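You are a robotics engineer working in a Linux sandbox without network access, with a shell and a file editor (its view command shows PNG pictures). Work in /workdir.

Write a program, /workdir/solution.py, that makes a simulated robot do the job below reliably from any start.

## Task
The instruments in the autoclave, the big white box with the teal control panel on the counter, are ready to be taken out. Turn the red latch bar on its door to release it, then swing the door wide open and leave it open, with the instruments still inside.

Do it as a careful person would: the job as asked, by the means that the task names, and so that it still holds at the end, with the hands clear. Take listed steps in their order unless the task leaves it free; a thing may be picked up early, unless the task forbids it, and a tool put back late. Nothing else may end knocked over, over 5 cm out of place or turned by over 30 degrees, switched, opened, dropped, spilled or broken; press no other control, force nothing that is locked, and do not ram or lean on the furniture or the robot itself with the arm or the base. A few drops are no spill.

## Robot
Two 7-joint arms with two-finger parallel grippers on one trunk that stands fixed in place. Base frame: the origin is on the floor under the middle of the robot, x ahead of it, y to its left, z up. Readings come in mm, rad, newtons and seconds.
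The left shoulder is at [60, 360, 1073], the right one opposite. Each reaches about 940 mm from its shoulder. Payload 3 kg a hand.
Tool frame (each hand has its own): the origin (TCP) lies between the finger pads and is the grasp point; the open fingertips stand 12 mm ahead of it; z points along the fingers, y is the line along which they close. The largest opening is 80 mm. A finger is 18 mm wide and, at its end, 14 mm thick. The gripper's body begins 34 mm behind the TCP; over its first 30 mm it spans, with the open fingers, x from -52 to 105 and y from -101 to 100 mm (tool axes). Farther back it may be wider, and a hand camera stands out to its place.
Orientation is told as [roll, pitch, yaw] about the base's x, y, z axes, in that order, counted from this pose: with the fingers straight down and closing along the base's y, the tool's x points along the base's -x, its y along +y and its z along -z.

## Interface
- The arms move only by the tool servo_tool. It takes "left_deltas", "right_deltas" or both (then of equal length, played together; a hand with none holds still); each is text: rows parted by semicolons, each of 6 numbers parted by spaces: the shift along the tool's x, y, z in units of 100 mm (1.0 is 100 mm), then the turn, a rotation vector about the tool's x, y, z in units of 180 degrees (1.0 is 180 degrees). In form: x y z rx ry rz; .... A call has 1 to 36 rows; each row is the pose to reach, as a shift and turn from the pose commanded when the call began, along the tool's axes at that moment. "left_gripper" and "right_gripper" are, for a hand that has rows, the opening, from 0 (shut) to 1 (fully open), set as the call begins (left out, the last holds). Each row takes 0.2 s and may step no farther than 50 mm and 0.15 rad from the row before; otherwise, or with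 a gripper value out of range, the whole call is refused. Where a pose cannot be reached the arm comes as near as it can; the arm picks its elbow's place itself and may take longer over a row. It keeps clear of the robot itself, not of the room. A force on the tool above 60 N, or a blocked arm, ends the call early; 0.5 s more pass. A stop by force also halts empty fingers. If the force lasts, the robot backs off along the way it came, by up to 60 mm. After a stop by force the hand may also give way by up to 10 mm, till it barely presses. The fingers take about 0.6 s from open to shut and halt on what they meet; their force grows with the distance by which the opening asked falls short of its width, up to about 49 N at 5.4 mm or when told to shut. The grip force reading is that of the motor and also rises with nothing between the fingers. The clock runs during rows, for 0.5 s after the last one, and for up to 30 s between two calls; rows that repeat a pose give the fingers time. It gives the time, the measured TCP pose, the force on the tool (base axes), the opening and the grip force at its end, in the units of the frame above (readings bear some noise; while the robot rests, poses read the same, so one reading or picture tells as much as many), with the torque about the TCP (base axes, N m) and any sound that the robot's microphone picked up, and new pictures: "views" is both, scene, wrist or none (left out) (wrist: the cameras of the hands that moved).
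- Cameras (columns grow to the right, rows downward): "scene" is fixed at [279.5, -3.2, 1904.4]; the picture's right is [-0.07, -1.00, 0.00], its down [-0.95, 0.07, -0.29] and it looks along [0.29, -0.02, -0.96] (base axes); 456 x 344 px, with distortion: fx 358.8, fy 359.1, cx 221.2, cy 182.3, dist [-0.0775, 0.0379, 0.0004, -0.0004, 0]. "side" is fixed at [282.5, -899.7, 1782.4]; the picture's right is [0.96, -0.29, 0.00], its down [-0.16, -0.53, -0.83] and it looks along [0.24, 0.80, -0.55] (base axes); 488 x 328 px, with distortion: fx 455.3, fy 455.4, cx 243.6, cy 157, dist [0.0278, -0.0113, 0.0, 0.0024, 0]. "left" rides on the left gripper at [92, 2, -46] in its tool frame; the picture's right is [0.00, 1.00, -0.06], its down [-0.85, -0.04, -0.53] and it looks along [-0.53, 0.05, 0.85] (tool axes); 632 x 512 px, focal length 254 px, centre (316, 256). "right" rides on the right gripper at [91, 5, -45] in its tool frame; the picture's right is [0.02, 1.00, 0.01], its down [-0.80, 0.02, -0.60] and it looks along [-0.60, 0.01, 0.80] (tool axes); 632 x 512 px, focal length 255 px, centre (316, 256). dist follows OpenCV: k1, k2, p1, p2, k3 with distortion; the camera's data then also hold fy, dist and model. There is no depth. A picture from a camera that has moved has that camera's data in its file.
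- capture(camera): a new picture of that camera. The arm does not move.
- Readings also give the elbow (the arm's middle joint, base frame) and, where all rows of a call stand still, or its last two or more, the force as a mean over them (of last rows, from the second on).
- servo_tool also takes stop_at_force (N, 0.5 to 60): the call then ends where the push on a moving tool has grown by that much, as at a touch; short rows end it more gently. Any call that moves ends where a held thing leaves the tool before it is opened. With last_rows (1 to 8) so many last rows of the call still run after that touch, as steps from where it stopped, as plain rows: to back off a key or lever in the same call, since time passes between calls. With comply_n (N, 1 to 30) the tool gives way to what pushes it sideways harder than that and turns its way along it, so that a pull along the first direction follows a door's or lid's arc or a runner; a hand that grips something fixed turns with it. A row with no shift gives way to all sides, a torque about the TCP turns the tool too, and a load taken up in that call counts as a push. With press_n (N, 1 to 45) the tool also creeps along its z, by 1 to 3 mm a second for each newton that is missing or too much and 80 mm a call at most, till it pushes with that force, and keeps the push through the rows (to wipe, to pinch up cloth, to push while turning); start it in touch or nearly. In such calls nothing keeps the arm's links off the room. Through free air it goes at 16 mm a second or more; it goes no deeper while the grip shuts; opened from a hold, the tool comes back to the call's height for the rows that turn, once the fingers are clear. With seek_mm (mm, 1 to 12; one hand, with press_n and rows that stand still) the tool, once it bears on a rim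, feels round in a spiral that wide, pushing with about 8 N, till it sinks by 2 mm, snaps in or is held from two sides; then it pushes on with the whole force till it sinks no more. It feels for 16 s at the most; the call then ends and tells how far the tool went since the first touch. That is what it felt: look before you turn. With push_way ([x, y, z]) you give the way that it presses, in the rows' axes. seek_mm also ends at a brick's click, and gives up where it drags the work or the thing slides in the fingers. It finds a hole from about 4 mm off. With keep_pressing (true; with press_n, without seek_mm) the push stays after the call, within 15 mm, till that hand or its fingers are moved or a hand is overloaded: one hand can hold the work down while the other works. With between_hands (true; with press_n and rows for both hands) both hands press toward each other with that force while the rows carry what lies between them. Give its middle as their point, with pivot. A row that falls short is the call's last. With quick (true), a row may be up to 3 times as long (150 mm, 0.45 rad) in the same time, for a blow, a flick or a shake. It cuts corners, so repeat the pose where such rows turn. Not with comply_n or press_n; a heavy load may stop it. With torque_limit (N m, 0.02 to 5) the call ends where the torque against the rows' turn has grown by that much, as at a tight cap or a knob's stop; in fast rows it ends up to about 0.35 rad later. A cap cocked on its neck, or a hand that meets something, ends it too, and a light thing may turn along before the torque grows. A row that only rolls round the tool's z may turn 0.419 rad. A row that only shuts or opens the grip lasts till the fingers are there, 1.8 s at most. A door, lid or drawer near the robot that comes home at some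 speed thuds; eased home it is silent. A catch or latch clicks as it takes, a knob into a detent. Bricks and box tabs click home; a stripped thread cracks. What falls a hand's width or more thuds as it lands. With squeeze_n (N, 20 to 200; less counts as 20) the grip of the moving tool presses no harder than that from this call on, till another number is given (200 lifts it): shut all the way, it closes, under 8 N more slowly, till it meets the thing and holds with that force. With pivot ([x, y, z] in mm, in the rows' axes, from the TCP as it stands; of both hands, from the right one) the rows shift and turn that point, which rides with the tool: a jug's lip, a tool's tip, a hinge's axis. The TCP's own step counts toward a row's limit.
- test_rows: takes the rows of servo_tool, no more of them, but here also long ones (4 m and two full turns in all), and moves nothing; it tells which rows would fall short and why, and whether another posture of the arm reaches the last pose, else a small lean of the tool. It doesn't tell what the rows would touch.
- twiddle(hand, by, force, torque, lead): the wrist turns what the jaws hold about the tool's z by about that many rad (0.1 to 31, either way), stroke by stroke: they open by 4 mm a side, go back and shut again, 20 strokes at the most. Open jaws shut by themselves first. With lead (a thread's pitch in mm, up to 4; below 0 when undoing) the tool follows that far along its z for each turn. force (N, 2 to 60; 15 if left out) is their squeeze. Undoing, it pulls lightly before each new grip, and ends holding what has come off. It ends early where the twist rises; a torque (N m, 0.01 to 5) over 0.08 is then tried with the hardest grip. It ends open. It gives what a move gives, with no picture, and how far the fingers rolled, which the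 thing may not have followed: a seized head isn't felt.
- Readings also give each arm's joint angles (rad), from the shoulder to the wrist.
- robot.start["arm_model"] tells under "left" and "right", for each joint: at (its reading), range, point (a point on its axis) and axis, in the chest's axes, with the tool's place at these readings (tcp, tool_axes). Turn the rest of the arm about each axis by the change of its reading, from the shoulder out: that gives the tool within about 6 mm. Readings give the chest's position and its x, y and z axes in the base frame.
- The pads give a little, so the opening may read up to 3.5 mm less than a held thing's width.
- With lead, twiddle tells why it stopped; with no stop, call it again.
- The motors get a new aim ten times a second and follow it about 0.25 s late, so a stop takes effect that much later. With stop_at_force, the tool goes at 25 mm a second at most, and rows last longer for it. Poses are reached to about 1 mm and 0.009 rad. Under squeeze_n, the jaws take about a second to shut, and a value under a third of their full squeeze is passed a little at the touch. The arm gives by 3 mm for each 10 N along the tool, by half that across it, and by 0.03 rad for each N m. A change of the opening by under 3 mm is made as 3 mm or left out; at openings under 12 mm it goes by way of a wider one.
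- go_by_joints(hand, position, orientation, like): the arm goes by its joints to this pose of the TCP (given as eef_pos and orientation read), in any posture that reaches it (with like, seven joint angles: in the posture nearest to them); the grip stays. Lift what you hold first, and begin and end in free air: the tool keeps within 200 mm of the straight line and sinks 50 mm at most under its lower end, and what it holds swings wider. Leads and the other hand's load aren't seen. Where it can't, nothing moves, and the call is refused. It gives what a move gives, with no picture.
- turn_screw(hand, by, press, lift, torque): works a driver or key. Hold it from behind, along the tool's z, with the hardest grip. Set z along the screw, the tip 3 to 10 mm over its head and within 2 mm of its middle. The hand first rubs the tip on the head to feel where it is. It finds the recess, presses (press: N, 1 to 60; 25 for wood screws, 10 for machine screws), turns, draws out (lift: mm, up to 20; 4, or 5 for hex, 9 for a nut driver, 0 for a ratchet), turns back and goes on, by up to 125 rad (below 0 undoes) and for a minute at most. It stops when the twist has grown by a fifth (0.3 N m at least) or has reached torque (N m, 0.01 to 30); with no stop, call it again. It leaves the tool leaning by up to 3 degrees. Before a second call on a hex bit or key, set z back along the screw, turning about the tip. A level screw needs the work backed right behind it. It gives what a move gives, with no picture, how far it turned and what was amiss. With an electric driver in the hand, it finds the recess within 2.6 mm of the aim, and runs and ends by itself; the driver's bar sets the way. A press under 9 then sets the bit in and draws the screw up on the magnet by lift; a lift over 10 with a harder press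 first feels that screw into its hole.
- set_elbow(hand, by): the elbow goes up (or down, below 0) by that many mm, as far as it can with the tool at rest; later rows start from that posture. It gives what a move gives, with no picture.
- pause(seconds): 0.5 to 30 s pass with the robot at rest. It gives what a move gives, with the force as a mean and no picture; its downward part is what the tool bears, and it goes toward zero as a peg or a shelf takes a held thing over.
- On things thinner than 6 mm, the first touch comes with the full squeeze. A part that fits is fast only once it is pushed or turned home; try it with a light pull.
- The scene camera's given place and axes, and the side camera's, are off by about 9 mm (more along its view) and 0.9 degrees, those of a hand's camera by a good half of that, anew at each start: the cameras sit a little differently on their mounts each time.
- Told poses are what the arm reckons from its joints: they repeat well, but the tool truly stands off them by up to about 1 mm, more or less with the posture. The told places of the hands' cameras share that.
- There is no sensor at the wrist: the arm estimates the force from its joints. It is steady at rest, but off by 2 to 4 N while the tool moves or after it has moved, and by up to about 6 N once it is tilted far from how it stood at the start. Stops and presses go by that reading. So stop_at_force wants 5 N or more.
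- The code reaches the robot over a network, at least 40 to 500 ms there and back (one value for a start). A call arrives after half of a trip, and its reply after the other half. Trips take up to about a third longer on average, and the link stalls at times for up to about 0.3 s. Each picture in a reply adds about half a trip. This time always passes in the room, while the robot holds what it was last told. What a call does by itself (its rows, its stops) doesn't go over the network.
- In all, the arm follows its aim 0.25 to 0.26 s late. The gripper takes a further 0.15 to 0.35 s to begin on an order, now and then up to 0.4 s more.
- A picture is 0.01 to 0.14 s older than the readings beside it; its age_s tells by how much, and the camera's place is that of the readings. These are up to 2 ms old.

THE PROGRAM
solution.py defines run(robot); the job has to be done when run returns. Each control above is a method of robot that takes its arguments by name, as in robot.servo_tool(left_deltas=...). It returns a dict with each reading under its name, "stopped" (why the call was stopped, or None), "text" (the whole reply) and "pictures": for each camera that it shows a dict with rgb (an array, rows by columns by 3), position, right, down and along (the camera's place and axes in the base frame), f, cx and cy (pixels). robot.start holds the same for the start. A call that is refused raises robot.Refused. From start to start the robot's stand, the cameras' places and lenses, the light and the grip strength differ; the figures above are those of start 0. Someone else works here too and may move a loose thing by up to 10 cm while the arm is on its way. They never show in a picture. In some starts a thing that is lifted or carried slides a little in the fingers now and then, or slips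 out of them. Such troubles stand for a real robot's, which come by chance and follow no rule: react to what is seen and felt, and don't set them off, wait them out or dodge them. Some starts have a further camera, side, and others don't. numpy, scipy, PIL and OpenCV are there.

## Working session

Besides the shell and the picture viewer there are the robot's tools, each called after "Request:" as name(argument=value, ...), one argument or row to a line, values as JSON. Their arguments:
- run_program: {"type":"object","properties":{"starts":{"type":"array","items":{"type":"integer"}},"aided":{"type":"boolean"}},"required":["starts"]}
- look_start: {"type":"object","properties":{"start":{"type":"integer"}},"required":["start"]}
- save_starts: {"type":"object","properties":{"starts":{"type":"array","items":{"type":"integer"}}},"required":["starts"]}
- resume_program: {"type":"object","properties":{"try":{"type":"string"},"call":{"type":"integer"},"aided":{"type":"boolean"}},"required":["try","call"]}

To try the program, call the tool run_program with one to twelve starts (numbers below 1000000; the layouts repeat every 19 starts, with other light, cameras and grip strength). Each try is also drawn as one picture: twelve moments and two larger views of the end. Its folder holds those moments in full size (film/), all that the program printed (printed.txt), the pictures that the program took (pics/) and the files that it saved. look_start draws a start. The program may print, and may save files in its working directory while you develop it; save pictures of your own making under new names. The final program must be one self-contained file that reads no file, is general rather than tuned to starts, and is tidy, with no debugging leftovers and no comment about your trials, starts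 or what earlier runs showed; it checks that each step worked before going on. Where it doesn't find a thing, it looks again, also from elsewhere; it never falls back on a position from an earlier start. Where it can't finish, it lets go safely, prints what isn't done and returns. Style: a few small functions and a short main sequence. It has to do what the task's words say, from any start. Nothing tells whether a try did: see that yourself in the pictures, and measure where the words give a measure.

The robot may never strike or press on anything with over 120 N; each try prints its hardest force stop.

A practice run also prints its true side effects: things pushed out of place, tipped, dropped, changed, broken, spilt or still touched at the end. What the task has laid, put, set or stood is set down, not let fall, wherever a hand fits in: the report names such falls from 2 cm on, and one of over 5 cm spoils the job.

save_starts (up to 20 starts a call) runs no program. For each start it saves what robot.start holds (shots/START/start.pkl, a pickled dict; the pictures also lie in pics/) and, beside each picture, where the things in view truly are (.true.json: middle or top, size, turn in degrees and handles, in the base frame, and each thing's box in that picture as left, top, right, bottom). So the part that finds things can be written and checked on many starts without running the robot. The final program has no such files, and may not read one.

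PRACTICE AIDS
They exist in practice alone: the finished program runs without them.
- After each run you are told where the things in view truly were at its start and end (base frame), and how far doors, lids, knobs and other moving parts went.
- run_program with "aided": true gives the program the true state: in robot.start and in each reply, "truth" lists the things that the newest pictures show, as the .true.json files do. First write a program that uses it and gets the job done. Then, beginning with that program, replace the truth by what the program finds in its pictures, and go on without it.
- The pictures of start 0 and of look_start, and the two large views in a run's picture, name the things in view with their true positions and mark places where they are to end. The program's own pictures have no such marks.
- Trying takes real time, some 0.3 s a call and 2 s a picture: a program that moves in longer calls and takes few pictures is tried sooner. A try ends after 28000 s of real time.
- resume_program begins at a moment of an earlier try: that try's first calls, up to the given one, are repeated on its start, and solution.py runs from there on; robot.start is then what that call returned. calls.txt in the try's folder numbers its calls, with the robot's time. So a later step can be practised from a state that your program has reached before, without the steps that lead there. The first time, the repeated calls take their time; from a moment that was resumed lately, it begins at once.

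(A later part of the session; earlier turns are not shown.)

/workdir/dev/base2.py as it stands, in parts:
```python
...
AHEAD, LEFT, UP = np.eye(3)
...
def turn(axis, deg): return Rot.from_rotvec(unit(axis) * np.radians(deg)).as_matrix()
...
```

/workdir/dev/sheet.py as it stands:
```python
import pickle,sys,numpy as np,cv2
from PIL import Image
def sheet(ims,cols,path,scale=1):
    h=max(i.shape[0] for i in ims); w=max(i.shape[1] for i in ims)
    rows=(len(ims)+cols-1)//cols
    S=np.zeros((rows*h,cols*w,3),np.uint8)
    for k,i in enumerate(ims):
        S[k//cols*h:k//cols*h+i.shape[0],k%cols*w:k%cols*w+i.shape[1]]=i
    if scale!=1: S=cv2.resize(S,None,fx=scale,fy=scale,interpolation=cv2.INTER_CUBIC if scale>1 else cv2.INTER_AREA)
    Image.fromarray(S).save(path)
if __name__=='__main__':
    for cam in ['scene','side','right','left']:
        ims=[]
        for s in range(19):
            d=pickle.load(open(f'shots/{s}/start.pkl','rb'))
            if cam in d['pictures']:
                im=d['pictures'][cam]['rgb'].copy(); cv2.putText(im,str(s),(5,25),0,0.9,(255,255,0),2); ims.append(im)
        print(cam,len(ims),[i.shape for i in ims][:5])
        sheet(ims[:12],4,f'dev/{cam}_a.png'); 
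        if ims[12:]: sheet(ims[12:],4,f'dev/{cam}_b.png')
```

Request:
run_program(
  starts=[7,9,5,10,14,18],
  aided=true,
)

```text
start 7: the program ran to its end; ended at 88 s after 58 calls; force stops 0; side effects: none; picture: runs/008_start7/film.png
truly, at the start (base frame, mm): autoclave door middle [815.0, 14.0, 1109.0], turned to 0.0 degrees (shut 0.0, open 100.0); autoclave latch middle [781.0, -89.0, 1186.0], turned to -0.0 degrees (shut 0.0, open 80.0); autoclave switch middle [815.0, -255.0, 952.0], turned to -9.0 degrees (shut -9.0, open 9.0); distilled-water jug middle [767.0, 233.0, 964.0], turned 68.0 degrees; autoclave tank middle [898.0, -242.0, 1044.0], turned -88.0 degrees; autoclave start key middle [811.0, -105.0, 951.0], slid to -0.0 (shut 0.0, open 3.0); curette pouch middle [734.0, -389.0, 905.0], turned 175.0 degrees; autoclave programme dial middle [802.0, -28.0, 948.0], turned to -30.0 degrees (shut -30.0, open 30.0)
truly, at the end (base frame, mm): autoclave door middle [699.0, 45.0, 1109.0], turned to 44.3 degrees (shut 0.0, open 100.0); autoclave latch middle [592.0, -17.0, 1205.0], turned to 80.0 degrees (shut 0.0, open 80.0); curette pouch middle [734.0, -389.0, 905.0], turned 175.0 degrees; clean instrument tray middle [746.0, 474.0, 912.0], turned 142.0 degrees
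truly, parts that move: autoclave door turns from 0 (shut) to 100 (open) degrees: 0 at the start, 0 to 61.2 on the way, 44.3 at the end; autoclave latch turns from 0 (shut) to 80 (open) degrees: -0 at the start, -0 to 80 on the way, 80 at the end; autoclave switch turns from -9 (shut) to 9 (open) degrees: -9 at the start, -9 to -9 on the way, -9 at the end; autoclave start key slides from 0 (shut) to 3 (open) mm: -0 at the start, -0 to -0 on the way, -0 at the end; autoclave programme dial turns from -30 (shut) to 30 (open) degrees: -30 at the start, -30 to -30 on the way, -30 at the end; steam vent valve turns from 0 (shut) to 90 (open) degrees: 0 at the start, 0 to 0 on the way, 0 at the end
touch depth 20.879948599407346
seal [0, 0, 2, 10, 14, 21, 30, 28, 1, 1, 0, -1] 0.0

start 9: the program ran to its end; ended at 90 s after 58 calls; force stops 0; side effects: none; picture: runs/008_start9/film.png
truly, at the start (base frame, mm): autoclave door middle [817.0, -18.0, 994.0], turned to 0.0 degrees (shut 0.0, open 100.0); distilled-water jug middle [791.0, 206.0, 868.0], turned 176.0 degrees; autoclave latch middle [780.0, -106.0, 1062.0], turned to -0.0 degrees (shut 0.0, open 80.0); autoclave programme dial middle [803.0, -54.0, 852.0], turned to -30.0 degrees (shut -30.0, open 30.0); autoclave start key middle [805.0, -122.0, 855.0], slid to -0.0 (shut 0.0, open 3.0); clean instrument tray middle [797.0, 441.0, 819.0], turned 90.0 degrees
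truly, at the end (base frame, mm): autoclave door middle [736.0, 3.0, 994.0], turned to 34.5 degrees (shut 0.0, open 100.0); autoclave latch middle [647.0, -60.0, 1079.0], turned to 80.0 degrees (shut 0.0, open 80.0)
truly, parts that move: autoclave door turns from 0 (shut) to 100 (open) degrees: 0 at the start, 0 to 63 on the way, 34.5 at the end; autoclave latch turns from 0 (shut) to 80 (open) degrees: -0 at the start, -0 to 80 on the way, 80 at the end; autoclave programme dial turns from -30 (shut) to 30 (open) degrees: -30 at the start, -30 to -30 on the way, -30 at the end; autoclave start key slides from 0 (shut) to 3 (open) mm: -0 at the start, -0 to -0 on the way, -0 at the end; autoclave switch turns from -9 (shut) to 9 (open) degrees: -9 at the start, -9 to -9 on the way, -9 at the end; steam vent valve turns from 0 (shut) to 90 (open) degrees: 0 at the start, 0 to 0 on the way, 0 at the end
touch depth 16.71914430675652
seal [-1, 1, 7, 12, 18, 24, 5, -1, -1, 0, 0, -1] 0.0

start 5: the program ran to its end; ended at 89 s after 58 calls; force stops 0; side effects: none; picture: runs/008_start5/film.png
truly, at the start (base frame, mm): autoclave door middle [831.0, 87.0, 1039.0], turned to 0.0 degrees (shut 0.0, open 100.0); distilled-water jug middle [770.0, 342.0, 906.0], turned 119.0 degrees; autoclave latch middle [807.0, -11.0, 1110.0], turned to -0.0 degrees (shut 0.0, open 80.0); clean instrument tray middle [734.0, 576.0, 856.0], turned 72.0 degrees; ultraviolet cabinet timer middle [942.0, 435.0, 1422.0], turned to -60.0 degrees (shut -60.0, open 60.0); curette pouch middle [772.0, -301.0, 850.0], turned -168.0 degrees; autoclave programme dial middle [822.0, 47.0, 890.0], turned to -30.0 degrees (shut -30.0, open 30.0); ultraviolet cabinet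 switch middle [965.0, 270.0, 1426.0], turned to -9.0 degrees (shut -9.0, open 9.0); distiller switch middle [901.0, 540.0, 891.0], turned to -9.0 degrees (shut -9.0, open 9.0)
truly, at the end (base frame, mm): autoclave door middle [712.0, 114.0, 1039.0], turned to 49.1 degrees (shut 0.0, open 100.0)
truly, parts that move: autoclave door turns from 0 (shut) to 100 (open) degrees: 0 at the start, 0 to 60.7 on the way, 49.1 at the end; autoclave latch turns from 0 (shut) to 80 (open) degrees: -0 at the start, -0 to 80 on the way, 80 at the end; ultraviolet cabinet timer turns from -60 (shut) to 60 (open) degrees: -60 at the start, -60 to -60 on the way, -60 at the end; autoclave programme dial turns from -30 (shut) to 30 (open) degrees: -30 at the start, -30 to -30 on the way, -30 at the end; ultraviolet cabinet switch turns from -9 (shut) to 9 (open) degrees: -9 at the start, -9 to -9 on the way, -9 at the end; distiller switch turns from -9 (shut) to 9 (open) degrees: -9 at the start, -9 to -9 on the way, -9 at the end; autoclave start key slides from 0 (shut) to 3 (open) mm: -0 at the start, -0 to -0 on the way, -0 at the end; autoclave switch turns from -9 (shut) to 9 (open) degrees: -9 at the start, -9 to -9 on the way, -9 at the end
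touch depth 17.93056814001961
seal [1, 1, 8, 11, 19, 26, 32, 37, -1, 1, 1, 1] 0.0

start 10: the program ran to its end; ended at 105 s after 58 calls; force stops 0; side effects: none; picture: runs/008_start10/film.png
truly, at the start (base frame, mm): autoclave door middle [868.0, -63.0, 1129.0], turned to 0.0 degrees (shut 0.0, open 100.0); autoclave latch middle [824.0, -162.0, 1206.0], turned to -0.0 degrees (shut 0.0, open 80.0); curette pouch middle [728.0, -485.0, 923.0], turned 170.0 degrees
truly, at the end (base frame, mm): autoclave door middle [746.0, -11.0, 1129.0], turned to 49.1 degrees (shut 0.0, open 100.0); autoclave latch middle [632.0, -49.0, 1224.0], turned to 69.4 degrees (shut 0.0, open 80.0); curette pouch middle [728.0, -485.0, 923.0], turned 170.0 degrees
truly, parts that move: autoclave door turns from 0 (shut) to 100 (open) degrees: 0 at the start, 0 to 49.1 on the way, 49.1 at the end; autoclave latch turns from 0 (shut) to 80 (open) degrees: -0 at the start, -0 to 69.5 on the way, 69.4 at the end; autoclave start key slides from 0 (shut) to 3 (open) mm: -0 at the start, -0 to -0 on the way, -0 at the end; autoclave programme dial turns from -30 (shut) to 30 (open) degrees: -30 at the start, -30 to -30 on the way, -30 at the end; autoclave switch turns from -9 (shut) to 9 (open) degrees: -9 at the start, -9 to -9 on the way, -9 at the end; steam vent valve turns from 0 (shut) to 90 (open) degrees: 0 at the start, 0 to 0 on the way, 0 at the end
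touch depth 21.99073778131518
seal [1, 2, 6, 13, 18, 22, 30, 36, 1, 1, -1, 2] 0.0

start 14: the program ran to its end; ended at 101 s after 58 calls; force stops 0; side effects: none; picture: runs/008_start14/film.png
truly, at the start (base frame, mm): autoclave door middle [851.0, -11.0, 993.0], turned to 0.0 degrees (shut 0.0, open 100.0); autoclave latch middle [817.0, -101.0, 1062.0], turned to -0.0 degrees (shut 0.0, open 80.0); distilled-water jug middle [813.0, 183.0, 864.0], turned 163.0 degrees; autoclave switch middle [842.0, -251.0, 853.0], turned to -9.0 degrees (shut -9.0, open 9.0); autoclave tank middle [917.0, -241.0, 935.0], turned -90.0 degrees; curette pouch middle [796.0, -423.0, 811.0], turned 171.0 degrees; clean instrument tray middle [801.0, 475.0, 816.0], turned 95.0 degrees; autoclave start key middle [843.0, -117.0, 852.0], slid to -0.0 (shut 0.0, open 3.0); autoclave programme dial middle [838.0, -48.0, 849.0], turned to -30.0 degrees (shut -30.0, open 30.0)
truly, at the end (base frame, mm): autoclave door middle [696.0, 126.0, 993.0], turned to 93.4 degrees (shut 0.0, open 100.0); autoclave latch middle [594.0, 165.0, 1079.0], turned to 80.0 degrees (shut 0.0, open 80.0)
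truly, parts that move: autoclave door turns from 0 (shut) to 100 (open) degrees: 0 at the start, 0 to 93.4 on the way, 93.4 at the end; autoclave latch turns from 0 (shut) to 80 (open) degrees: -0 at the start, -0 to 80 on the way, 80 at the end; autoclave switch turns from -9 (shut) to 9 (open) degrees: -9 at the start, -9 to -9 on the way, -9 at the end; autoclave start key slides from 0 (shut) to 3 (open) mm: -0 at the start, -0 to -0 on the way, -0 at the end; autoclave programme dial turns from -30 (shut) to 30 (open) degrees: -30 at the start, -30 to -30 on the way, -30 at the end; steam vent valve turns from 0 (shut) to 90 (open) degrees: 0 at the start, 0 to 0 on the way, 0 at the end
touch depth 17.560879321427294
seal [0, 4, 8, 12, 14, 2, 1, 0, 1, 1, 2, 2] 0.0

start 18: the program ran to its end; ended at 95 s after 58 calls; force stops 0; side effects: none; picture: runs/008_start18/film.png
truly, at the start (base frame, mm): autoclave door middle [787.0, 32.0, 1139.0], turned to 0.0 degrees (shut 0.0, open 100.0); autoclave latch middle [760.0, -75.0, 1218.0], turned to -0.0 degrees (shut 0.0, open 80.0); distilled-water jug middle [743.0, 311.0, 991.0], turned 74.0 degrees; autoclave switch middle [805.0, -242.0, 979.0], turned to -9.0 degrees (shut -9.0, open 9.0); autoclave tank middle [890.0, -223.0, 1073.0], turned -84.0 degrees; autoclave start key middle [791.0, -89.0, 978.0], slid to -0.0 (shut 0.0, open 3.0); autoclave programme dial middle [777.0, -11.0, 975.0], turned to -30.0 degrees (shut -30.0, open 30.0); curette pouch middle [768.0, -430.0, 931.0], turned 155.0 degrees
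truly, at the end (base frame, mm): autoclave door middle [664.0, 58.0, 1139.0], turned to 45.8 degrees (shut 0.0, open 100.0); autoclave latch middle [557.0, -10.0, 1237.0], turned to 80.0 degrees (shut 0.0, open 80.0); clean instrument tray middle [706.0, 581.0, 937.0], turned 87.0 degrees; distilled-water jug middle [743.0, 311.0, 991.0], turned 74.0 degrees; curette pouch middle [768.0, -430.0, 931.0], turned 155.0 degrees; autoclave switch middle [805.0, -242.0, 979.0], turned to -9.0 degrees (shut -9.0, open 9.0)
truly, parts that move: autoclave door turns from 0 (shut) to 100 (open) degrees: 0 at the start, 0 to 60.4 on the way, 45.8 at the end; autoclave latch turns from 0 (shut) to 80 (open) degrees: -0 at the start, -0 to 80 on the way, 80 at the end; autoclave switch turns from -9 (shut) to 9 (open) degrees: -9 at the start, -9 to -9 on the way, -9 at the end; autoclave start key slides from 0 (shut) to 3 (open) mm: -0 at the start, -0 to -0 on the way, -0 at the end; autoclave programme dial turns from -30 (shut) to 30 (open) degrees: -30 at the start, -30 to -30 on the way, -30 at the end; steam vent valve turns from 0 (shut) to 90 (open) degrees: 0 at the start, 0 to 0 on the way, 0 at the end
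touch depth 22.085626581953143
seal [1, 1, 5, 9, 13, 2, 1, 2, 3, 4, 1, 0] 0.0
```

```bash
cd /workdir; for s in 7 10 14; do echo == $s; grep -v '^    >.*commanded' runs/008_start$s/log.txt | sed -n '/^latch70/,$p' | sed 's/ q \[[^]]*\]//; s/; the commanded.*//' ; done; for s in 9 5 18; do echo == $s;  grep -v '^    >.*commanded' runs/008_start$s/log.txt | sed -n '/^swing/,$p' | sed 's/ q \[[^]]*\]//; s/; the commanded.*//' | head -10; done
```

```text
== 7
latch70 t 30.5 [775.8, -91.3, 1231.1] yaw 1.6 F [-3.0, 8.2, -1.5] T [-0.41, -0.24, -0.25] gap 16.8 
latch+ t 33.9 [776.0, -100.1, 1233.2] yaw 1.7 F [-3.4, 6.9, -0.8] T [-0.44, -0.44, -0.26] gap 16.8 stopped in row 14 (right hand): the torque grew by the amount asked
     off by [-0.5 12.  -0.5]
open t 35.2 [776.0, -100.2, 1233.3] yaw 1.8 F [-2.1, 5.0, -0.1] T [0.02, -0.2, -0.34] gap 48.0 
back t 36.6 [695.8, -103.1, 1233.2] yaw 1.8 F [-2.3, 4.1, -0.5] T [-0.04, -0.21, -0.24] gap 48.0 
pre t 38.5 [702.5, -119.5, 1071.1] yaw 1.6 F [-3.2, 4.4, -1.0] T [-0.05, -0.19, -0.21] gap 48.0 
in t 42.3 [780.0, -117.2, 1071.4] yaw 1.7 F [-3.1, 4.6, -0.2] T [-0.21, -0.27, -0.24] gap 48.0 
touch t 45.8 [790.9, -117.4, 1072.0] yaw 1.6 F [-4.2, 3.6, 0.2] T [-0.09, -0.17, -0.13] gap 48.0 stopped in row 14 (right hand): the force on the tool changed by as much as was asked
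     off by [-11.1  -1.3   0. ]
hook t 47.1 [788.1, -117.2, 1071.6] yaw 1.6 F [-1.9, 4.8, 0.7] T [-0.04, -0.14, -0.13] gap 0.0 
     off by [ 3.5 -0.4 -0.4]
     off by [ 5.9 -0.6 -0.4]
     off by [ 8.2 -0.9 -0.4]
     off by [10.5 -1.2 -0.4]
     off by [11.4 -1.3 -0.6]
crack t 57.6 [748.3, -114.8, 1072.1] yaw -6.4 F [-1.7, 3.7, -0.9] T [0.01, -0.24, -0.2] gap 0.0 
open t 58.8 [748.2, -113.5, 1072.1] yaw -6.4 F [-2.5, 3.2, -0.5] T [-0.02, -0.21, -0.11] gap 31.9 
regrip t 59.8 [737.3, -112.3, 1071.9] yaw -5.3 F [-2.0, 5.0, -0.2] T [0.0, -0.08, -0.3] gap 31.9 
shut t 61.2 [737.1, -111.5, 1071.7] yaw -5.1 F [-1.6, 6.2, -0.3] T [0.02, -0.19, -0.18] gap 10.3 
swing t 66.9 [534.1, 47.1, 1071.5] yaw -58.4 F [-3.0, -1.2, 0.0] T [0.16, -0.29, 0.52] gap 10.1 
open t 68.1 [534.2, 46.9, 1071.5] yaw -58.4 F [-2.4, -1.3, -0.1] T [0.14, -0.29, 0.47] gap 48.0 
back t 69.2 [510.8, 85.0, 1071.7] yaw -58.4 F [-2.1, -0.2, 0.0] T [0.11, -0.29, 0.35] gap 48.0 
away t 72.4 [419.5, -350.5, 1149.6] yaw -59.9 F [-2.4, 2.4, -1.2] T [0.12, -0.23, 0.15] gap 48.0 
L pre t 75.2 [498.8, 107.0, 1071.8] yaw -58.2 F [0.4, 1.6, 1.0] T [0.35, 0.06, -0.28] gap 48.0 
in t 78.7 [535.2, 46.9, 1071.4] yaw -58.3 F [0.5, 2.4, 0.2] T [0.4, 0.27, -0.14] gap 48.0 
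shut t 80.1 [535.3, 47.0, 1071.4] yaw -58.2 F [0.7, 2.4, 0.1] T [0.39, 0.26, -0.16] gap 0.0 
swing t 84.7 [512.0, 223.9, 1071.3] yaw -94.3 F [0.6, 0.9, -0.4] T [0.06, 0.09, -0.07] gap 0.0 
open t 85.9 [512.0, 223.8, 1071.6] yaw -94.1 F [0.6, 1.1, -0.2] T [0.09, 0.16, -0.08] gap 48.0 
back t 88.3 [430.4, 480.4, 1180.6] yaw -80.2 F [1.7, 0.8, -1.2] T [0.15, 0.13, -0.28] gap 48.0 
== 10
latch70 t 36.9 [819.3, -160.2, 1247.6] yaw -4.1 F [-1.7, 9.2, -33.1] T [-0.82, -0.64, 0.21] gap 18.6 
     off by [ 0.6  4.8 -2.6]
latch+ t 40.0 [819.1, -165.1, 1250.4] yaw -4.1 F [-1.6, 0.5, -27.2] T [-0.61, -0.51, 0.34] gap 18.8 stopped in row 10 (right hand): the force on the tool changed by as much as was asked
     off by [ 1.9 19.2 -2.5]
open t 42.9 [818.0, -165.6, 1249.3] yaw -4.1 F [-5.4, 0.5, -1.2] T [0.08, -0.35, 0.17] gap 48.4 
back t 44.2 [738.3, -159.7, 1249.7] yaw -4.1 F [-4.9, -1.2, -4.8] T [0.05, -0.78, 0.31] gap 48.4 
pre t 46.4 [741.5, -183.2, 1091.5] yaw -4.0 F [-6.9, -0.6, -3.3] T [-0.06, -0.62, 0.31] gap 48.4 
in t 50.7 [818.4, -188.4, 1090.4] yaw -4.1 F [-4.7, -0.5, -4.9] T [-0.03, -0.75, 0.31] gap 48.4 
touch t 55.0 [831.0, -189.7, 1091.0] yaw -4.2 F [-6.4, 0.5, -3.6] T [0.02, -0.69, 0.19] gap 48.4 stopped in row 18 (right hand): the force on the tool changed by as much as was asked
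     off by [-9.9  1.7  0. ]
hook t 56.6 [828.8, -189.7, 1090.9] yaw -4.1 F [-5.0, -1.5, -4.0] T [-0.06, -0.81, 0.38] gap 0.0 
     off by [ 3.6 -0.6 -0.8]
     off by [ 5.9 -1.1 -0.8]
     off by [ 8.2 -1.5 -0.8]
     off by [10.6 -2.1 -0.8]
     off by [12.8 -2.7 -0.8]
crack t 70.8 [789.8, -181.4, 1091.1] yaw -12.2 F [-6.6, -0.3, -2.1] T [-0.07, -0.43, 0.42] gap 0.0 
open t 72.7 [789.8, -181.3, 1091.1] yaw -12.1 F [-6.6, -0.4, -2.1] T [-0.07, -0.42, 0.44] gap 31.9 
regrip t 73.8 [776.9, -180.6, 1091.5] yaw -11.3 F [-3.5, 0.2, -3.1] T [-0.12, -0.56, 0.19] gap 31.9 
shut t 75.2 [777.0, -180.4, 1091.6] yaw -11.3 F [-3.3, 0.2, -3.3] T [-0.13, -0.54, 0.18] gap 9.6 
swing t 80.3 [620.5, -59.8, 1092.1] yaw -50.8 F [-5.5, 0.1, -3.0] T [-0.24, -0.52, 0.47] gap 0.0 stopped in row 21 (right hand): the held thing left the tool
     off by [ 30.3 -60.5   1.1]
open t 81.9 [620.7, -60.4, 1091.9] yaw -50.9 F [-4.4, -0.1, -2.6] T [-0.27, -0.51, 0.37] gap 48.0 
back t 83.2 [592.0, -24.7, 1092.2] yaw -50.9 F [-3.0, -1.2, -5.1] T [-0.46, -0.84, 0.29] gap 48.0 
away t 86.6 [419.8, -350.4, 1150.4] yaw -60.0 F [-4.1, 1.3, -3.5] T [-0.54, -0.48, 0.2] gap 48.0 
L pre t 89.8 [559.6, 63.1, 1090.0] yaw -64.3 F [-3.7, -0.2, -3.4] T [-0.28, -0.26, 0.38] gap 48.0 
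in t 93.8 [589.5, -0.1, 1090.2] yaw -64.2 F [-3.2, 1.8, -2.1] T [-0.09, -0.17, 0.04] gap 48.0 
shut t 95.4 [589.6, 0.2, 1090.2] yaw -64.3 F [-3.2, 1.9, -2.0] T [-0.08, -0.17, 0.04] gap 0.0 
swing t 100.1 [585.5, 180.3, 1090.9] yaw -100.5 F [-3.6, -2.0, -2.0] T [-0.05, 0.04, 0.36] gap 0.0 
open t 101.7 [585.9, 180.4, 1090.7] yaw -100.5 F [-4.1, -1.1, -2.7] T [-0.15, 0.06, 0.44] gap 48.0 
back t 104.5 [428.1, 479.0, 1180.8] yaw -79.7 F [-2.8, -1.6, -2.6] T [-0.07, -0.01, 0.38] gap 48.0 
     off by [-1.9 -1.   0.8]
== 14
latch70 t 33.3 [812.7, -103.0, 1100.9] yaw -0.5 F [0.5, 4.4, -7.9] T [-0.52, 0.07, -0.08] gap 15.3 
latch+ t 37.7 [812.8, -111.2, 1103.9] yaw -0.2 F [2.2, 2.1, -2.4] T [-0.56, -0.15, 0.07] gap 16.0 stopped in row 16 (right hand): the force on the tool changed by as much as was asked
     off by [ 0.2 10.6 -0.8]
open t 40.2 [813.0, -111.2, 1104.1] yaw -0.2 F [-1.2, 0.0, 1.6] T [-0.18, 0.08, 0.01] gap 47.6 
back t 41.7 [732.8, -111.7, 1104.4] yaw -0.5 F [-0.6, -0.3, 2.4] T [-0.12, 0.2, -0.06] gap 47.6 
pre t 43.7 [737.4, -120.4, 960.2] yaw -0.6 F [0.8, 0.2, 1.1] T [-0.03, 0.01, -0.13] gap 47.6 
     off by [-0.6  5.1 -0.8]
in t 47.9 [815.0, -121.8, 960.2] yaw -0.5 F [-0.3, 0.1, 1.2] T [-0.04, 0.0, 0.0] gap 47.6 
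     off by [-1.   4.3 -0.8]
touch t 50.9 [823.6, -121.2, 960.6] yaw -0.6 F [-1.8, -0.7, 1.8] T [-0.07, 0.11, 0.09] gap 47.6 stopped in row 11 (right hand): the force on the tool changed by as much as was asked
     off by [-14.4   5.1  -0.4]
hook t 52.3 [820.9, -121.5, 960.8] yaw -0.6 F [-1.3, -0.3, 2.1] T [0.0, 0.17, 0.08] gap 0.0 
     off by [ 2.  -1.9 -0. ]
     off by [ 3.6 -2.8  0.1]
     off by [ 5.6 -3.   0.1]
     off by [ 5.9 -3.  -0. ]
crack t 64.7 [785.8, -117.5, 960.7] yaw -8.7 F [0.2, -0.8, 2.1] T [0.13, 0.16, -0.07] gap 0.0 
open t 66.2 [785.9, -117.4, 960.9] yaw -8.6 F [0.7, -0.6, 2.0] T [0.14, 0.17, -0.07] gap 32.1 
regrip t 67.1 [776.8, -121.4, 961.6] yaw -7.7 F [-1.0, 0.6, 1.4] T [0.01, 0.13, -0.04] gap 32.1 
shut t 68.5 [776.9, -121.5, 961.3] yaw -7.6 F [-1.9, -0.7, 2.9] T [-0.12, 0.33, -0.09] gap 0.0 
swing t 74.5 [601.6, 26.7, 960.7] yaw -60.6 F [0.3, -2.4, 2.5] T [0.09, 0.13, -0.05] gap 0.0 
open t 76.0 [601.6, 27.0, 960.5] yaw -60.5 F [0.2, -2.4, 1.7] T [0.03, 0.12, -0.01] gap 48.0 
back t 77.3 [579.5, 65.9, 959.8] yaw -60.6 F [-1.2, -2.1, 3.1] T [0.12, -0.07, 0.08] gap 48.0 
away t 81.4 [418.5, -349.3, 1150.3] yaw -59.9 F [0.8, -1.3, 0.4] T [0.07, -0.07, 0.12] gap 48.0 
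L pre t 84.7 [567.8, 89.3, 960.6] yaw -60.2 F [-0.4, -1.1, 4.4] T [0.62, 0.41, 0.1] gap 48.0 
in t 88.8 [602.2, 28.6, 960.5] yaw -60.2 F [1.4, -1.5, 5.3] T [0.53, 0.37, -0.02] gap 48.0 
shut t 90.3 [600.1, 27.0, 960.4] yaw -60.5 F [-3.1, -3.4, 3.3] T [0.38, 0.3, -0.13] gap 9.2 
swing t 95.1 [584.7, 186.0, 960.4] yaw -96.6 F [-6.4, -0.6, 5.9] T [0.66, -0.08, -0.14] gap 9.2 
     off by [-1.8 -0.6 -0.6]
open t 97.0 [584.7, 186.3, 960.4] yaw -96.6 F [1.7, -1.8, 4.7] T [0.63, 0.0, 0.01] gap 48.2 
back t 100.1 [430.0, 479.8, 1180.4] yaw -79.7 F [0.8, -1.0, 1.8] T [0.33, 0.14, 0.04] gap 48.2 
== 9
swing t 66.7 [572.9, 31.6, 962.8] yaw -62.8 F [2.4, -0.9, -0.8] T [0.0, 0.13, -0.07] gap 0.0 
open t 68.2 [573.0, 31.5, 963.0] yaw -62.8 F [2.2, -0.9, -0.7] T [-0.01, 0.15, -0.03] gap 47.7 
back t 69.2 [552.5, 71.2, 962.8] yaw -62.9 F [2.0, -1.2, -1.6] T [-0.19, 0.25, 0.05] gap 47.7 
away t 72.7 [418.2, -349.8, 1149.6] yaw -60.1 F [1.6, 0.0, -0.4] T [-0.09, 0.31, -0.19] gap 47.7 
L pre t 75.9 [537.9, 92.0, 964.1] yaw -62.9 F [2.4, -0.7, -1.0] T [0.07, -0.13, -0.01] gap 48.0 
     off by [-1.8 -0.8  1.1]
in t 79.5 [570.0, 30.0, 963.4] yaw -62.8 F [2.9, -1.4, 0.1] T [0.06, 0.02, -0.16] gap 48.0 
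shut t 80.9 [569.9, 30.2, 963.4] yaw -62.9 F [2.8, -1.5, 0.2] T [0.06, 0.02, -0.14] gap 0.0 
swing t 85.5 [562.0, 187.5, 963.0] yaw -98.7 F [3.6, -2.1, 1.5] T [0.36, -0.03, -0.3] gap 0.0 
open t 86.9 [562.2, 187.5, 963.0] yaw -98.7 F [3.8, -1.7, 1.7] T [0.4, 0.04, -0.37] gap 47.7 
== 5
swing t 67.0 [574.2, 90.8, 1005.1] yaw -52.5 F [-0.8, -0.1, 0.3] T [0.39, -0.15, -0.38] gap 0.0 stopped in row 25 (right hand): the held thing left the tool
     off by [ 4.2 -5.8  0.1]
open t 68.2 [574.4, 90.5, 1005.3] yaw -52.5 F [-0.6, -0.6, -0.4] T [0.33, -0.14, -0.4] gap 47.7 
back t 69.2 [546.9, 124.9, 1005.1] yaw -52.7 F [1.5, 0.0, -0.5] T [0.58, -0.04, -0.48] gap 47.7 
away t 72.8 [418.7, -350.1, 1149.5] yaw -59.9 F [0.2, -0.5, -0.6] T [0.54, 0.04, -0.51] gap 47.7 
L pre t 75.6 [527.9, 153.1, 1005.0] yaw -54.0 F [-1.5, 1.8, 2.5] T [0.16, 0.19, 0.25] gap 48.1 
in t 79.2 [569.6, 96.6, 1004.6] yaw -53.9 F [-1.2, 1.8, 1.9] T [0.05, 0.24, 0.25] gap 48.1 
shut t 80.6 [569.7, 96.6, 1005.3] yaw -53.9 F [-0.6, 1.6, 1.1] T [0.04, 0.15, 0.14] gap 0.0 
swing t 85.2 [536.3, 257.9, 1005.2] yaw -89.9 F [0.7, -1.3, 0.9] T [0.07, 0.0, 0.06] gap 0.0 
open t 86.5 [536.2, 257.9, 1005.3] yaw -89.9 F [0.4, -1.3, 0.7] T [0.06, 0.01, 0.07] gap 48.2 
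== 18
swing t 71.8 [499.3, 45.0, 1100.8] yaw -55.5 F [5.2, -0.2, -1.4] T [-0.58, -0.24, -0.58] gap 10.4 
     off by [ 1.5 -1.6 -0.2]
open t 73.4 [498.8, 45.3, 1100.8] yaw -55.4 F [-0.4, -0.4, -1.3] T [-0.84, -0.35, -0.01] gap 47.5 
back t 74.5 [471.7, 82.4, 1101.5] yaw -54.8 F [-0.5, -2.3, -3.8] T [-0.94, -0.45, 0.19] gap 47.5 
away t 77.8 [423.9, -350.1, 1151.9] yaw -59.3 F [0.4, -2.3, -1.6] T [-0.78, -0.26, 0.17] gap 47.5 
     off by [ 3.9 -0.1  1.9]
L pre t 80.6 [455.5, 103.5, 1101.0] yaw -54.8 F [-1.8, 1.5, 0.0] T [-0.15, -0.08, -0.06] gap 48.0 
in t 84.3 [496.0, 45.7, 1101.1] yaw -54.7 F [-0.7, 2.2, 0.1] T [-0.33, 0.1, -0.09] gap 48.0 
     off by [-1.8 -0.9  0.1]
shut t 86.0 [495.9, 45.8, 1101.3] yaw -54.7 F [-0.8, 2.1, 0.2] T [-0.3, 0.1, -0.09] gap 0.0 
```

View /workdir/runs/008_start7/film.png

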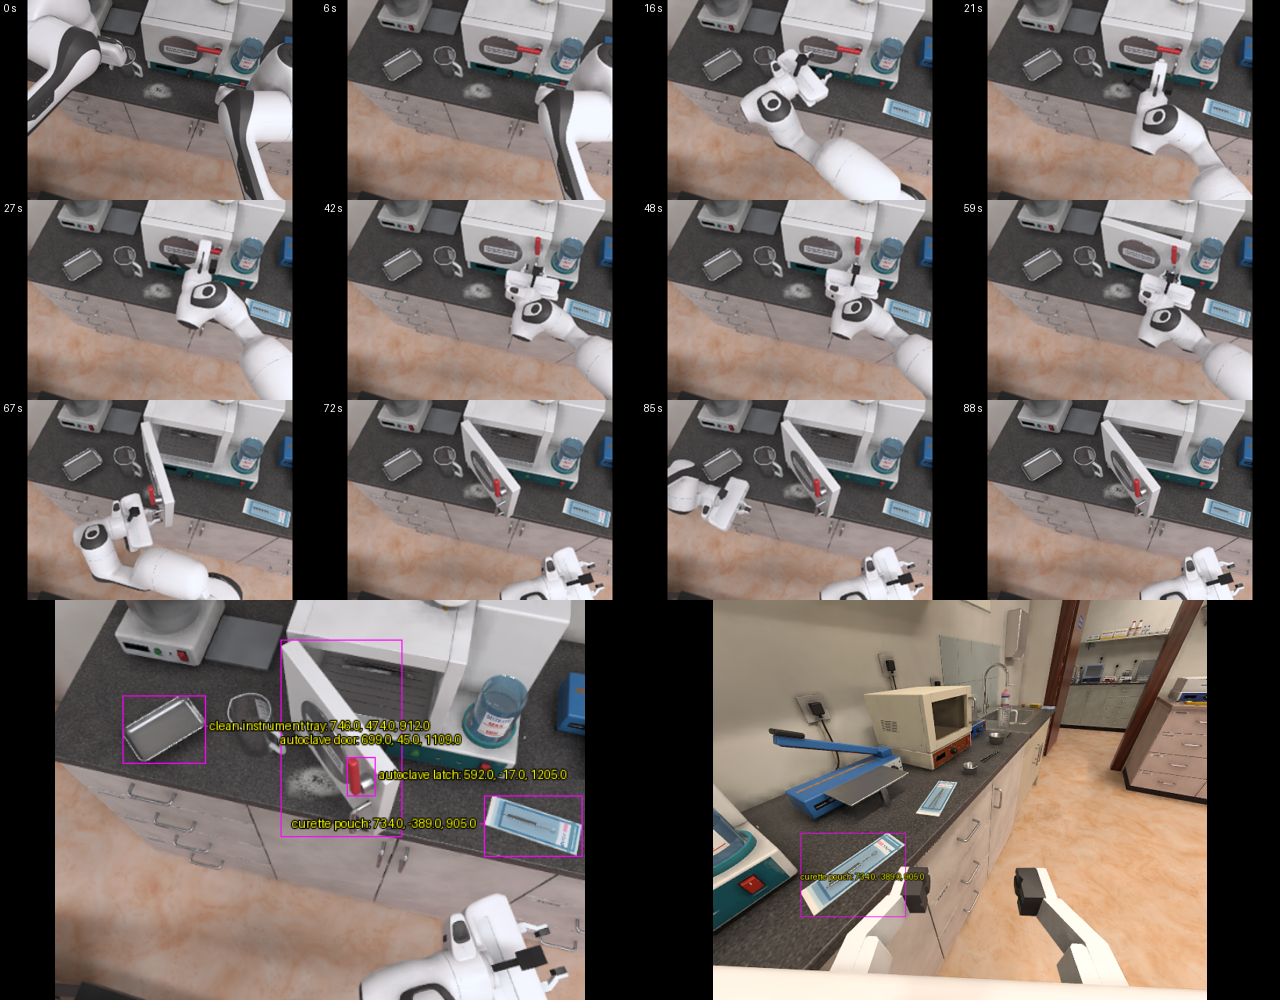

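```bash
cd /workdir; sed -n '1,/^latch70/p' runs/008_start10/log.txt | sed 's/ q \[[^]]*\]//; s/ T \[[^]]*\]//'; python3 -c "
import pickle
for s in (7,9,5,10,14,18):
    P,T=pickle.load(open(f'runs/008_start{s}/mypics.pkl','rb'))
    print(s,[(n,t.get('autoclave door',{}).get('now')) for n,p,t in P if n in('regrip','half','lhandle','end')])
"
```

```text
L aside t 2.3 [449.7, 449.6, 1219.4] yaw -90.1 F [-2.0, -0.1, -0.7] gap 80.0 
L park t 4.9 [429.5, 480.0, 1180.1] yaw -80.2 F [-3.4, -1.3, -2.7] gap 80.0 
R back t 6.5 [469.2, -219.5, 1220.3] yaw -90.1 F [0.6, -1.9, 0.3] gap 80.0 
R look t 10.6 [519.6, -149.7, 1199.7] yaw 0.1 F [-4.2, -0.6, -1.4] gap 80.0 
far2 t 12.7 [519.5, 19.5, 1200.2] yaw -0.1 F [-4.1, -1.2, -2.9] gap 80.0 
near1 t 15.6 [682.1, 26.8, 1206.5] yaw -4.0 F [-3.1, -1.2, -3.5] gap 80.0 
near2 t 18.7 [736.5, -58.5, 1216.3] yaw -44.2 F [-3.6, -0.8, -3.3] gap 80.0 
near3 t 21.8 [707.3, -179.6, 1176.4] yaw -4.5 F [-4.8, -0.1, -2.3] gap 80.0 
pre t 26.4 [741.0, -127.7, 1205.6] yaw -4.4 F [-2.3, -0.7, -3.1] gap 48.0 
in t 30.7 [821.3, -134.7, 1206.0] yaw -4.4 F [-6.1, -0.1, -2.1] gap 48.0 
shut t 33.3 [821.2, -134.3, 1205.5] yaw -4.4 F [-4.8, 0.7, -1.2] gap 16.9 
latch70 t 36.9 [819.3, -160.2, 1247.6] yaw -4.1 F [-1.7, 9.2, -33.1] gap 18.6 
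7 [('regrip', 8.0), ('half', 61.2), ('lhandle', 44.3), ('end', 44.3)]
9 [('regrip', 10.0), ('half', 62.9), ('lhandle', 34.5), ('end', 34.5)]
5 [('regrip', 8.5), ('half', 60.7), ('lhandle', 49.1), ('end', 49.1)]
10 [('regrip', 8.3), ('half', 49.1), ('lhandle', 49.1), ('end', 49.1)]
14 [('regrip', 10.3), ('half', 63.1), ('lhandle', 57.5), ('end', 93.4)]
18 [('regrip', 7.7), ('half', 59.4), ('lhandle', 45.8), ('end', 45.8)]
```

```bash
cd /workdir; cat > dev/perc.py <<'E'
import cv2, pickle, sys, glob, time
import numpy as np
from scipy.optimize import least_squares
from scipy.spatial.transform import Rotation as Rot
from base2 import turn, unit, AHEAD, LEFT, UP
np.set_printoptions(precision=1, suppress=True, linewidth=170)
def camera(pic, mount):
    axes = np.c_[pic['right'], pic['down'], pic['along']]
    return pic['position'] + axes @ mount[:3], axes @ Rot.from_rotvec(mount[3:], degrees=True).as_matrix()
def project(pic, pts, mount):
    o, A = camera(pic, mount); q = (pts - o) @ A
    return q[..., :2] / np.maximum(q[..., 2:], 1) * pic['f'] + [pic['cx'], pic['cy']]
def outline(pic, near, frac=0.5, sat=0.3):
    rgb = cv2.resize(cv2.GaussianBlur(pic['rgb'].astype(np.float32), (0, 0), 0.7), None, fx=3, fy=3, interpolation=cv2.INTER_LINEAR)
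    red = rgb[..., 0] - rgb[..., 1:].max(axis=2)
    core = (red > 0.5 * rgb[..., 0]) & (red > 30)
    n, lab, st, cen = cv2.connectedComponentsWithStats(core.astype(np.uint8))
    k = min((i for i in range(1, n) if st[i, 4] > 500), key=lambda i: np.linalg.norm(cen[i] / 3 - near))
    core = lab == k
    m = (red > frac * np.median(red[core])) & (red > sat * rgb[..., 0]) & (cv2.dilate(core.astype(np.uint8), np.ones((15, 15))) > 0)
    c = max(cv2.findContours(m.astype(np.uint8), cv2.RETR_EXTERNAL, cv2.CHAIN_APPROX_NONE)[0], key=len)[:, 0]
    return (c - 1) / 3, np.median(rgb[core], axis=0)
PHI = np.radians(np.arange(7.5, 360, 15)); DIRS = np.c_[np.cos(PHI), np.sin(PHI)]
def planes(pic, c):
    s = (((c - [pic['cx'], pic['cy']]) @ DIRS.T).max(axis=0) + 0.1) / pic['f']
    m = np.c_[DIRS, -s]; return m / np.linalg.norm(m, axis=1, keepdims=True)
def misfit(pic, m, centre, axes, half, r, mount):
    o, A = camera(pic, mount); w = m @ A.T
    return (w @ (centre - o) + np.abs(w @ axes) @ (half - r) + r) * pic['f'] / np.linalg.norm(centre - o)
def fit(views, c0):
    def f(x):
        ax = turn(UP, x[3]) @ turn(AHEAD, x[4])
        return np.concatenate([misfit(p, m, x[:3], ax, x[5:8], x[8], x[9:]) for p, m in views] + [x[9:12] / 8, x[12:] / 0.8, [(x[8] - 5) / 3]])
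    r = least_squares(f, np.r_[c0, 0, 0, 7, 45, 8, 5, np.zeros(6)], loss='soft_l1', f_scale=0.5)
    return r.x, r.fun
if __name__ == '__main__':
    for d in sorted(glob.glob('/workdir/runs/008_*')):
        P, T = pickle.load(open(d + '/mypics.pkl', 'rb'))
        lp = np.array(T['autoclave latch']['pivot']); hp = np.array(T['autoclave door']['pivot'])
        dd = hp - lp; sc = np.linalg.norm(dd[:2]) / 281.3; yaw = np.degrees(np.arctan2(-dd[0], dd[1]))
        B = np.array(T['autoclave latch']['handles'][0])
        views = []; cols = []
        for n, p, t in P[:6]:
            c, col = outline(p, project(p, B, np.zeros(6))); views.append((p, planes(p, c))); cols.append(col)
        x, res = fit(views, B)
        print(d[-8:], 'c', (x[:3] - lp) @ turn(UP, yaw) / sc, 'yawerr %.2f tilt %.2f' % (x[3] - yaw, x[4]), 'half', x[5:9] / sc, 'mount', x[9:], 'rms %.2f max %.1f' % (res.std(), abs(res).max()), cols[0])
E
cd dev; python3 perc.py
```

```text
_start10 c [-28.5  30.8  -0.3] yawerr 0.94 tilt 0.04 half [ 7.3 41.9  7.7  4.9] mount [-4.6 -2.4  5.5  0.1  0.4 -0.3] rms 0.25 max 1.3 [152.   48.8  56.6]
_start14 c [-28.5  31.5   0.2] yawerr 1.58 tilt 0.25 half [ 7.9 41.8  7.9  5.2] mount [-0.7  0.8 -3.5 -0.4  0.5 -0.3] rms 0.27 max 1.1 [184.7  66.2  43. ]
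_start18 c [-28.1  31.9   0.3] yawerr 1.29 tilt 0.26 half [ 7.4 41.8  7.8  5.1] mount [ 2.  -1.2  0.5  0.2 -0.4  0.3] rms 0.25 max 1.0 [204.9  58.   59.4]
8_start5 c [-29.3  31.1   1.6] yawerr 1.38 tilt 0.25 half [ 7.5 42.   7.8  5.1] mount [-2.2 -0.7  0.8 -0.4 -0.1 -0.3] rms 0.23 max 0.7 [140.4  49.5  49.3]
8_start7 c [-28.1  31.8   0.8] yawerr 1.28 tilt 0.12 half [ 7.7 42.   8.   5.3] mount [ 3.3 -3.6 -7.6 -0.5 -0.1  0. ] rms 0.24 max 1.2 [165.6  52.9  41.4]
8_start9 c [-28.2  32.5   1.7] yawerr 1.44 tilt 0.49 half [ 7.6 41.7  7.8  4.9] mount [ 0.2 -0.4  5.4 -0.2  0.6  0.1] rms 0.30 max 1.1 [141.7  44.9  56.3]
```

```bash
cd /workdir/dev; cat > ov.py <<'E'
from perc import *
from sheet import sheet
ims=[]
for s in (5,9,18):
    P, T = pickle.load(open(f'/workdir/runs/008_start{s}/mypics.pkl', 'rb'))
    B = np.array(T['autoclave latch']['handles'][0])
    for n,p,t in [P[i] for i in (0,3,4,5)]:
        c,col=outline(p, project(p, B, np.zeros(6)))
        ctr=(c.max(0)+c.min(0))/2; k=440/(np.ptp(c,axis=0).max()+30)
        M=np.array([[k,0,220-k*ctr[0]],[0,k,220-k*ctr[1]]])
        im=cv2.warpAffine(p['rgb'],M,(440,440),flags=cv2.INTER_NEAREST)
        cv2.polylines(im,[np.round(c*k+M[:,2]).astype(np.int32)],True,(0,255,0),1); ims.append(im)
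sheet(ims,4,'v.png')
E
python3 ov.py
```

```text
(no output)
```

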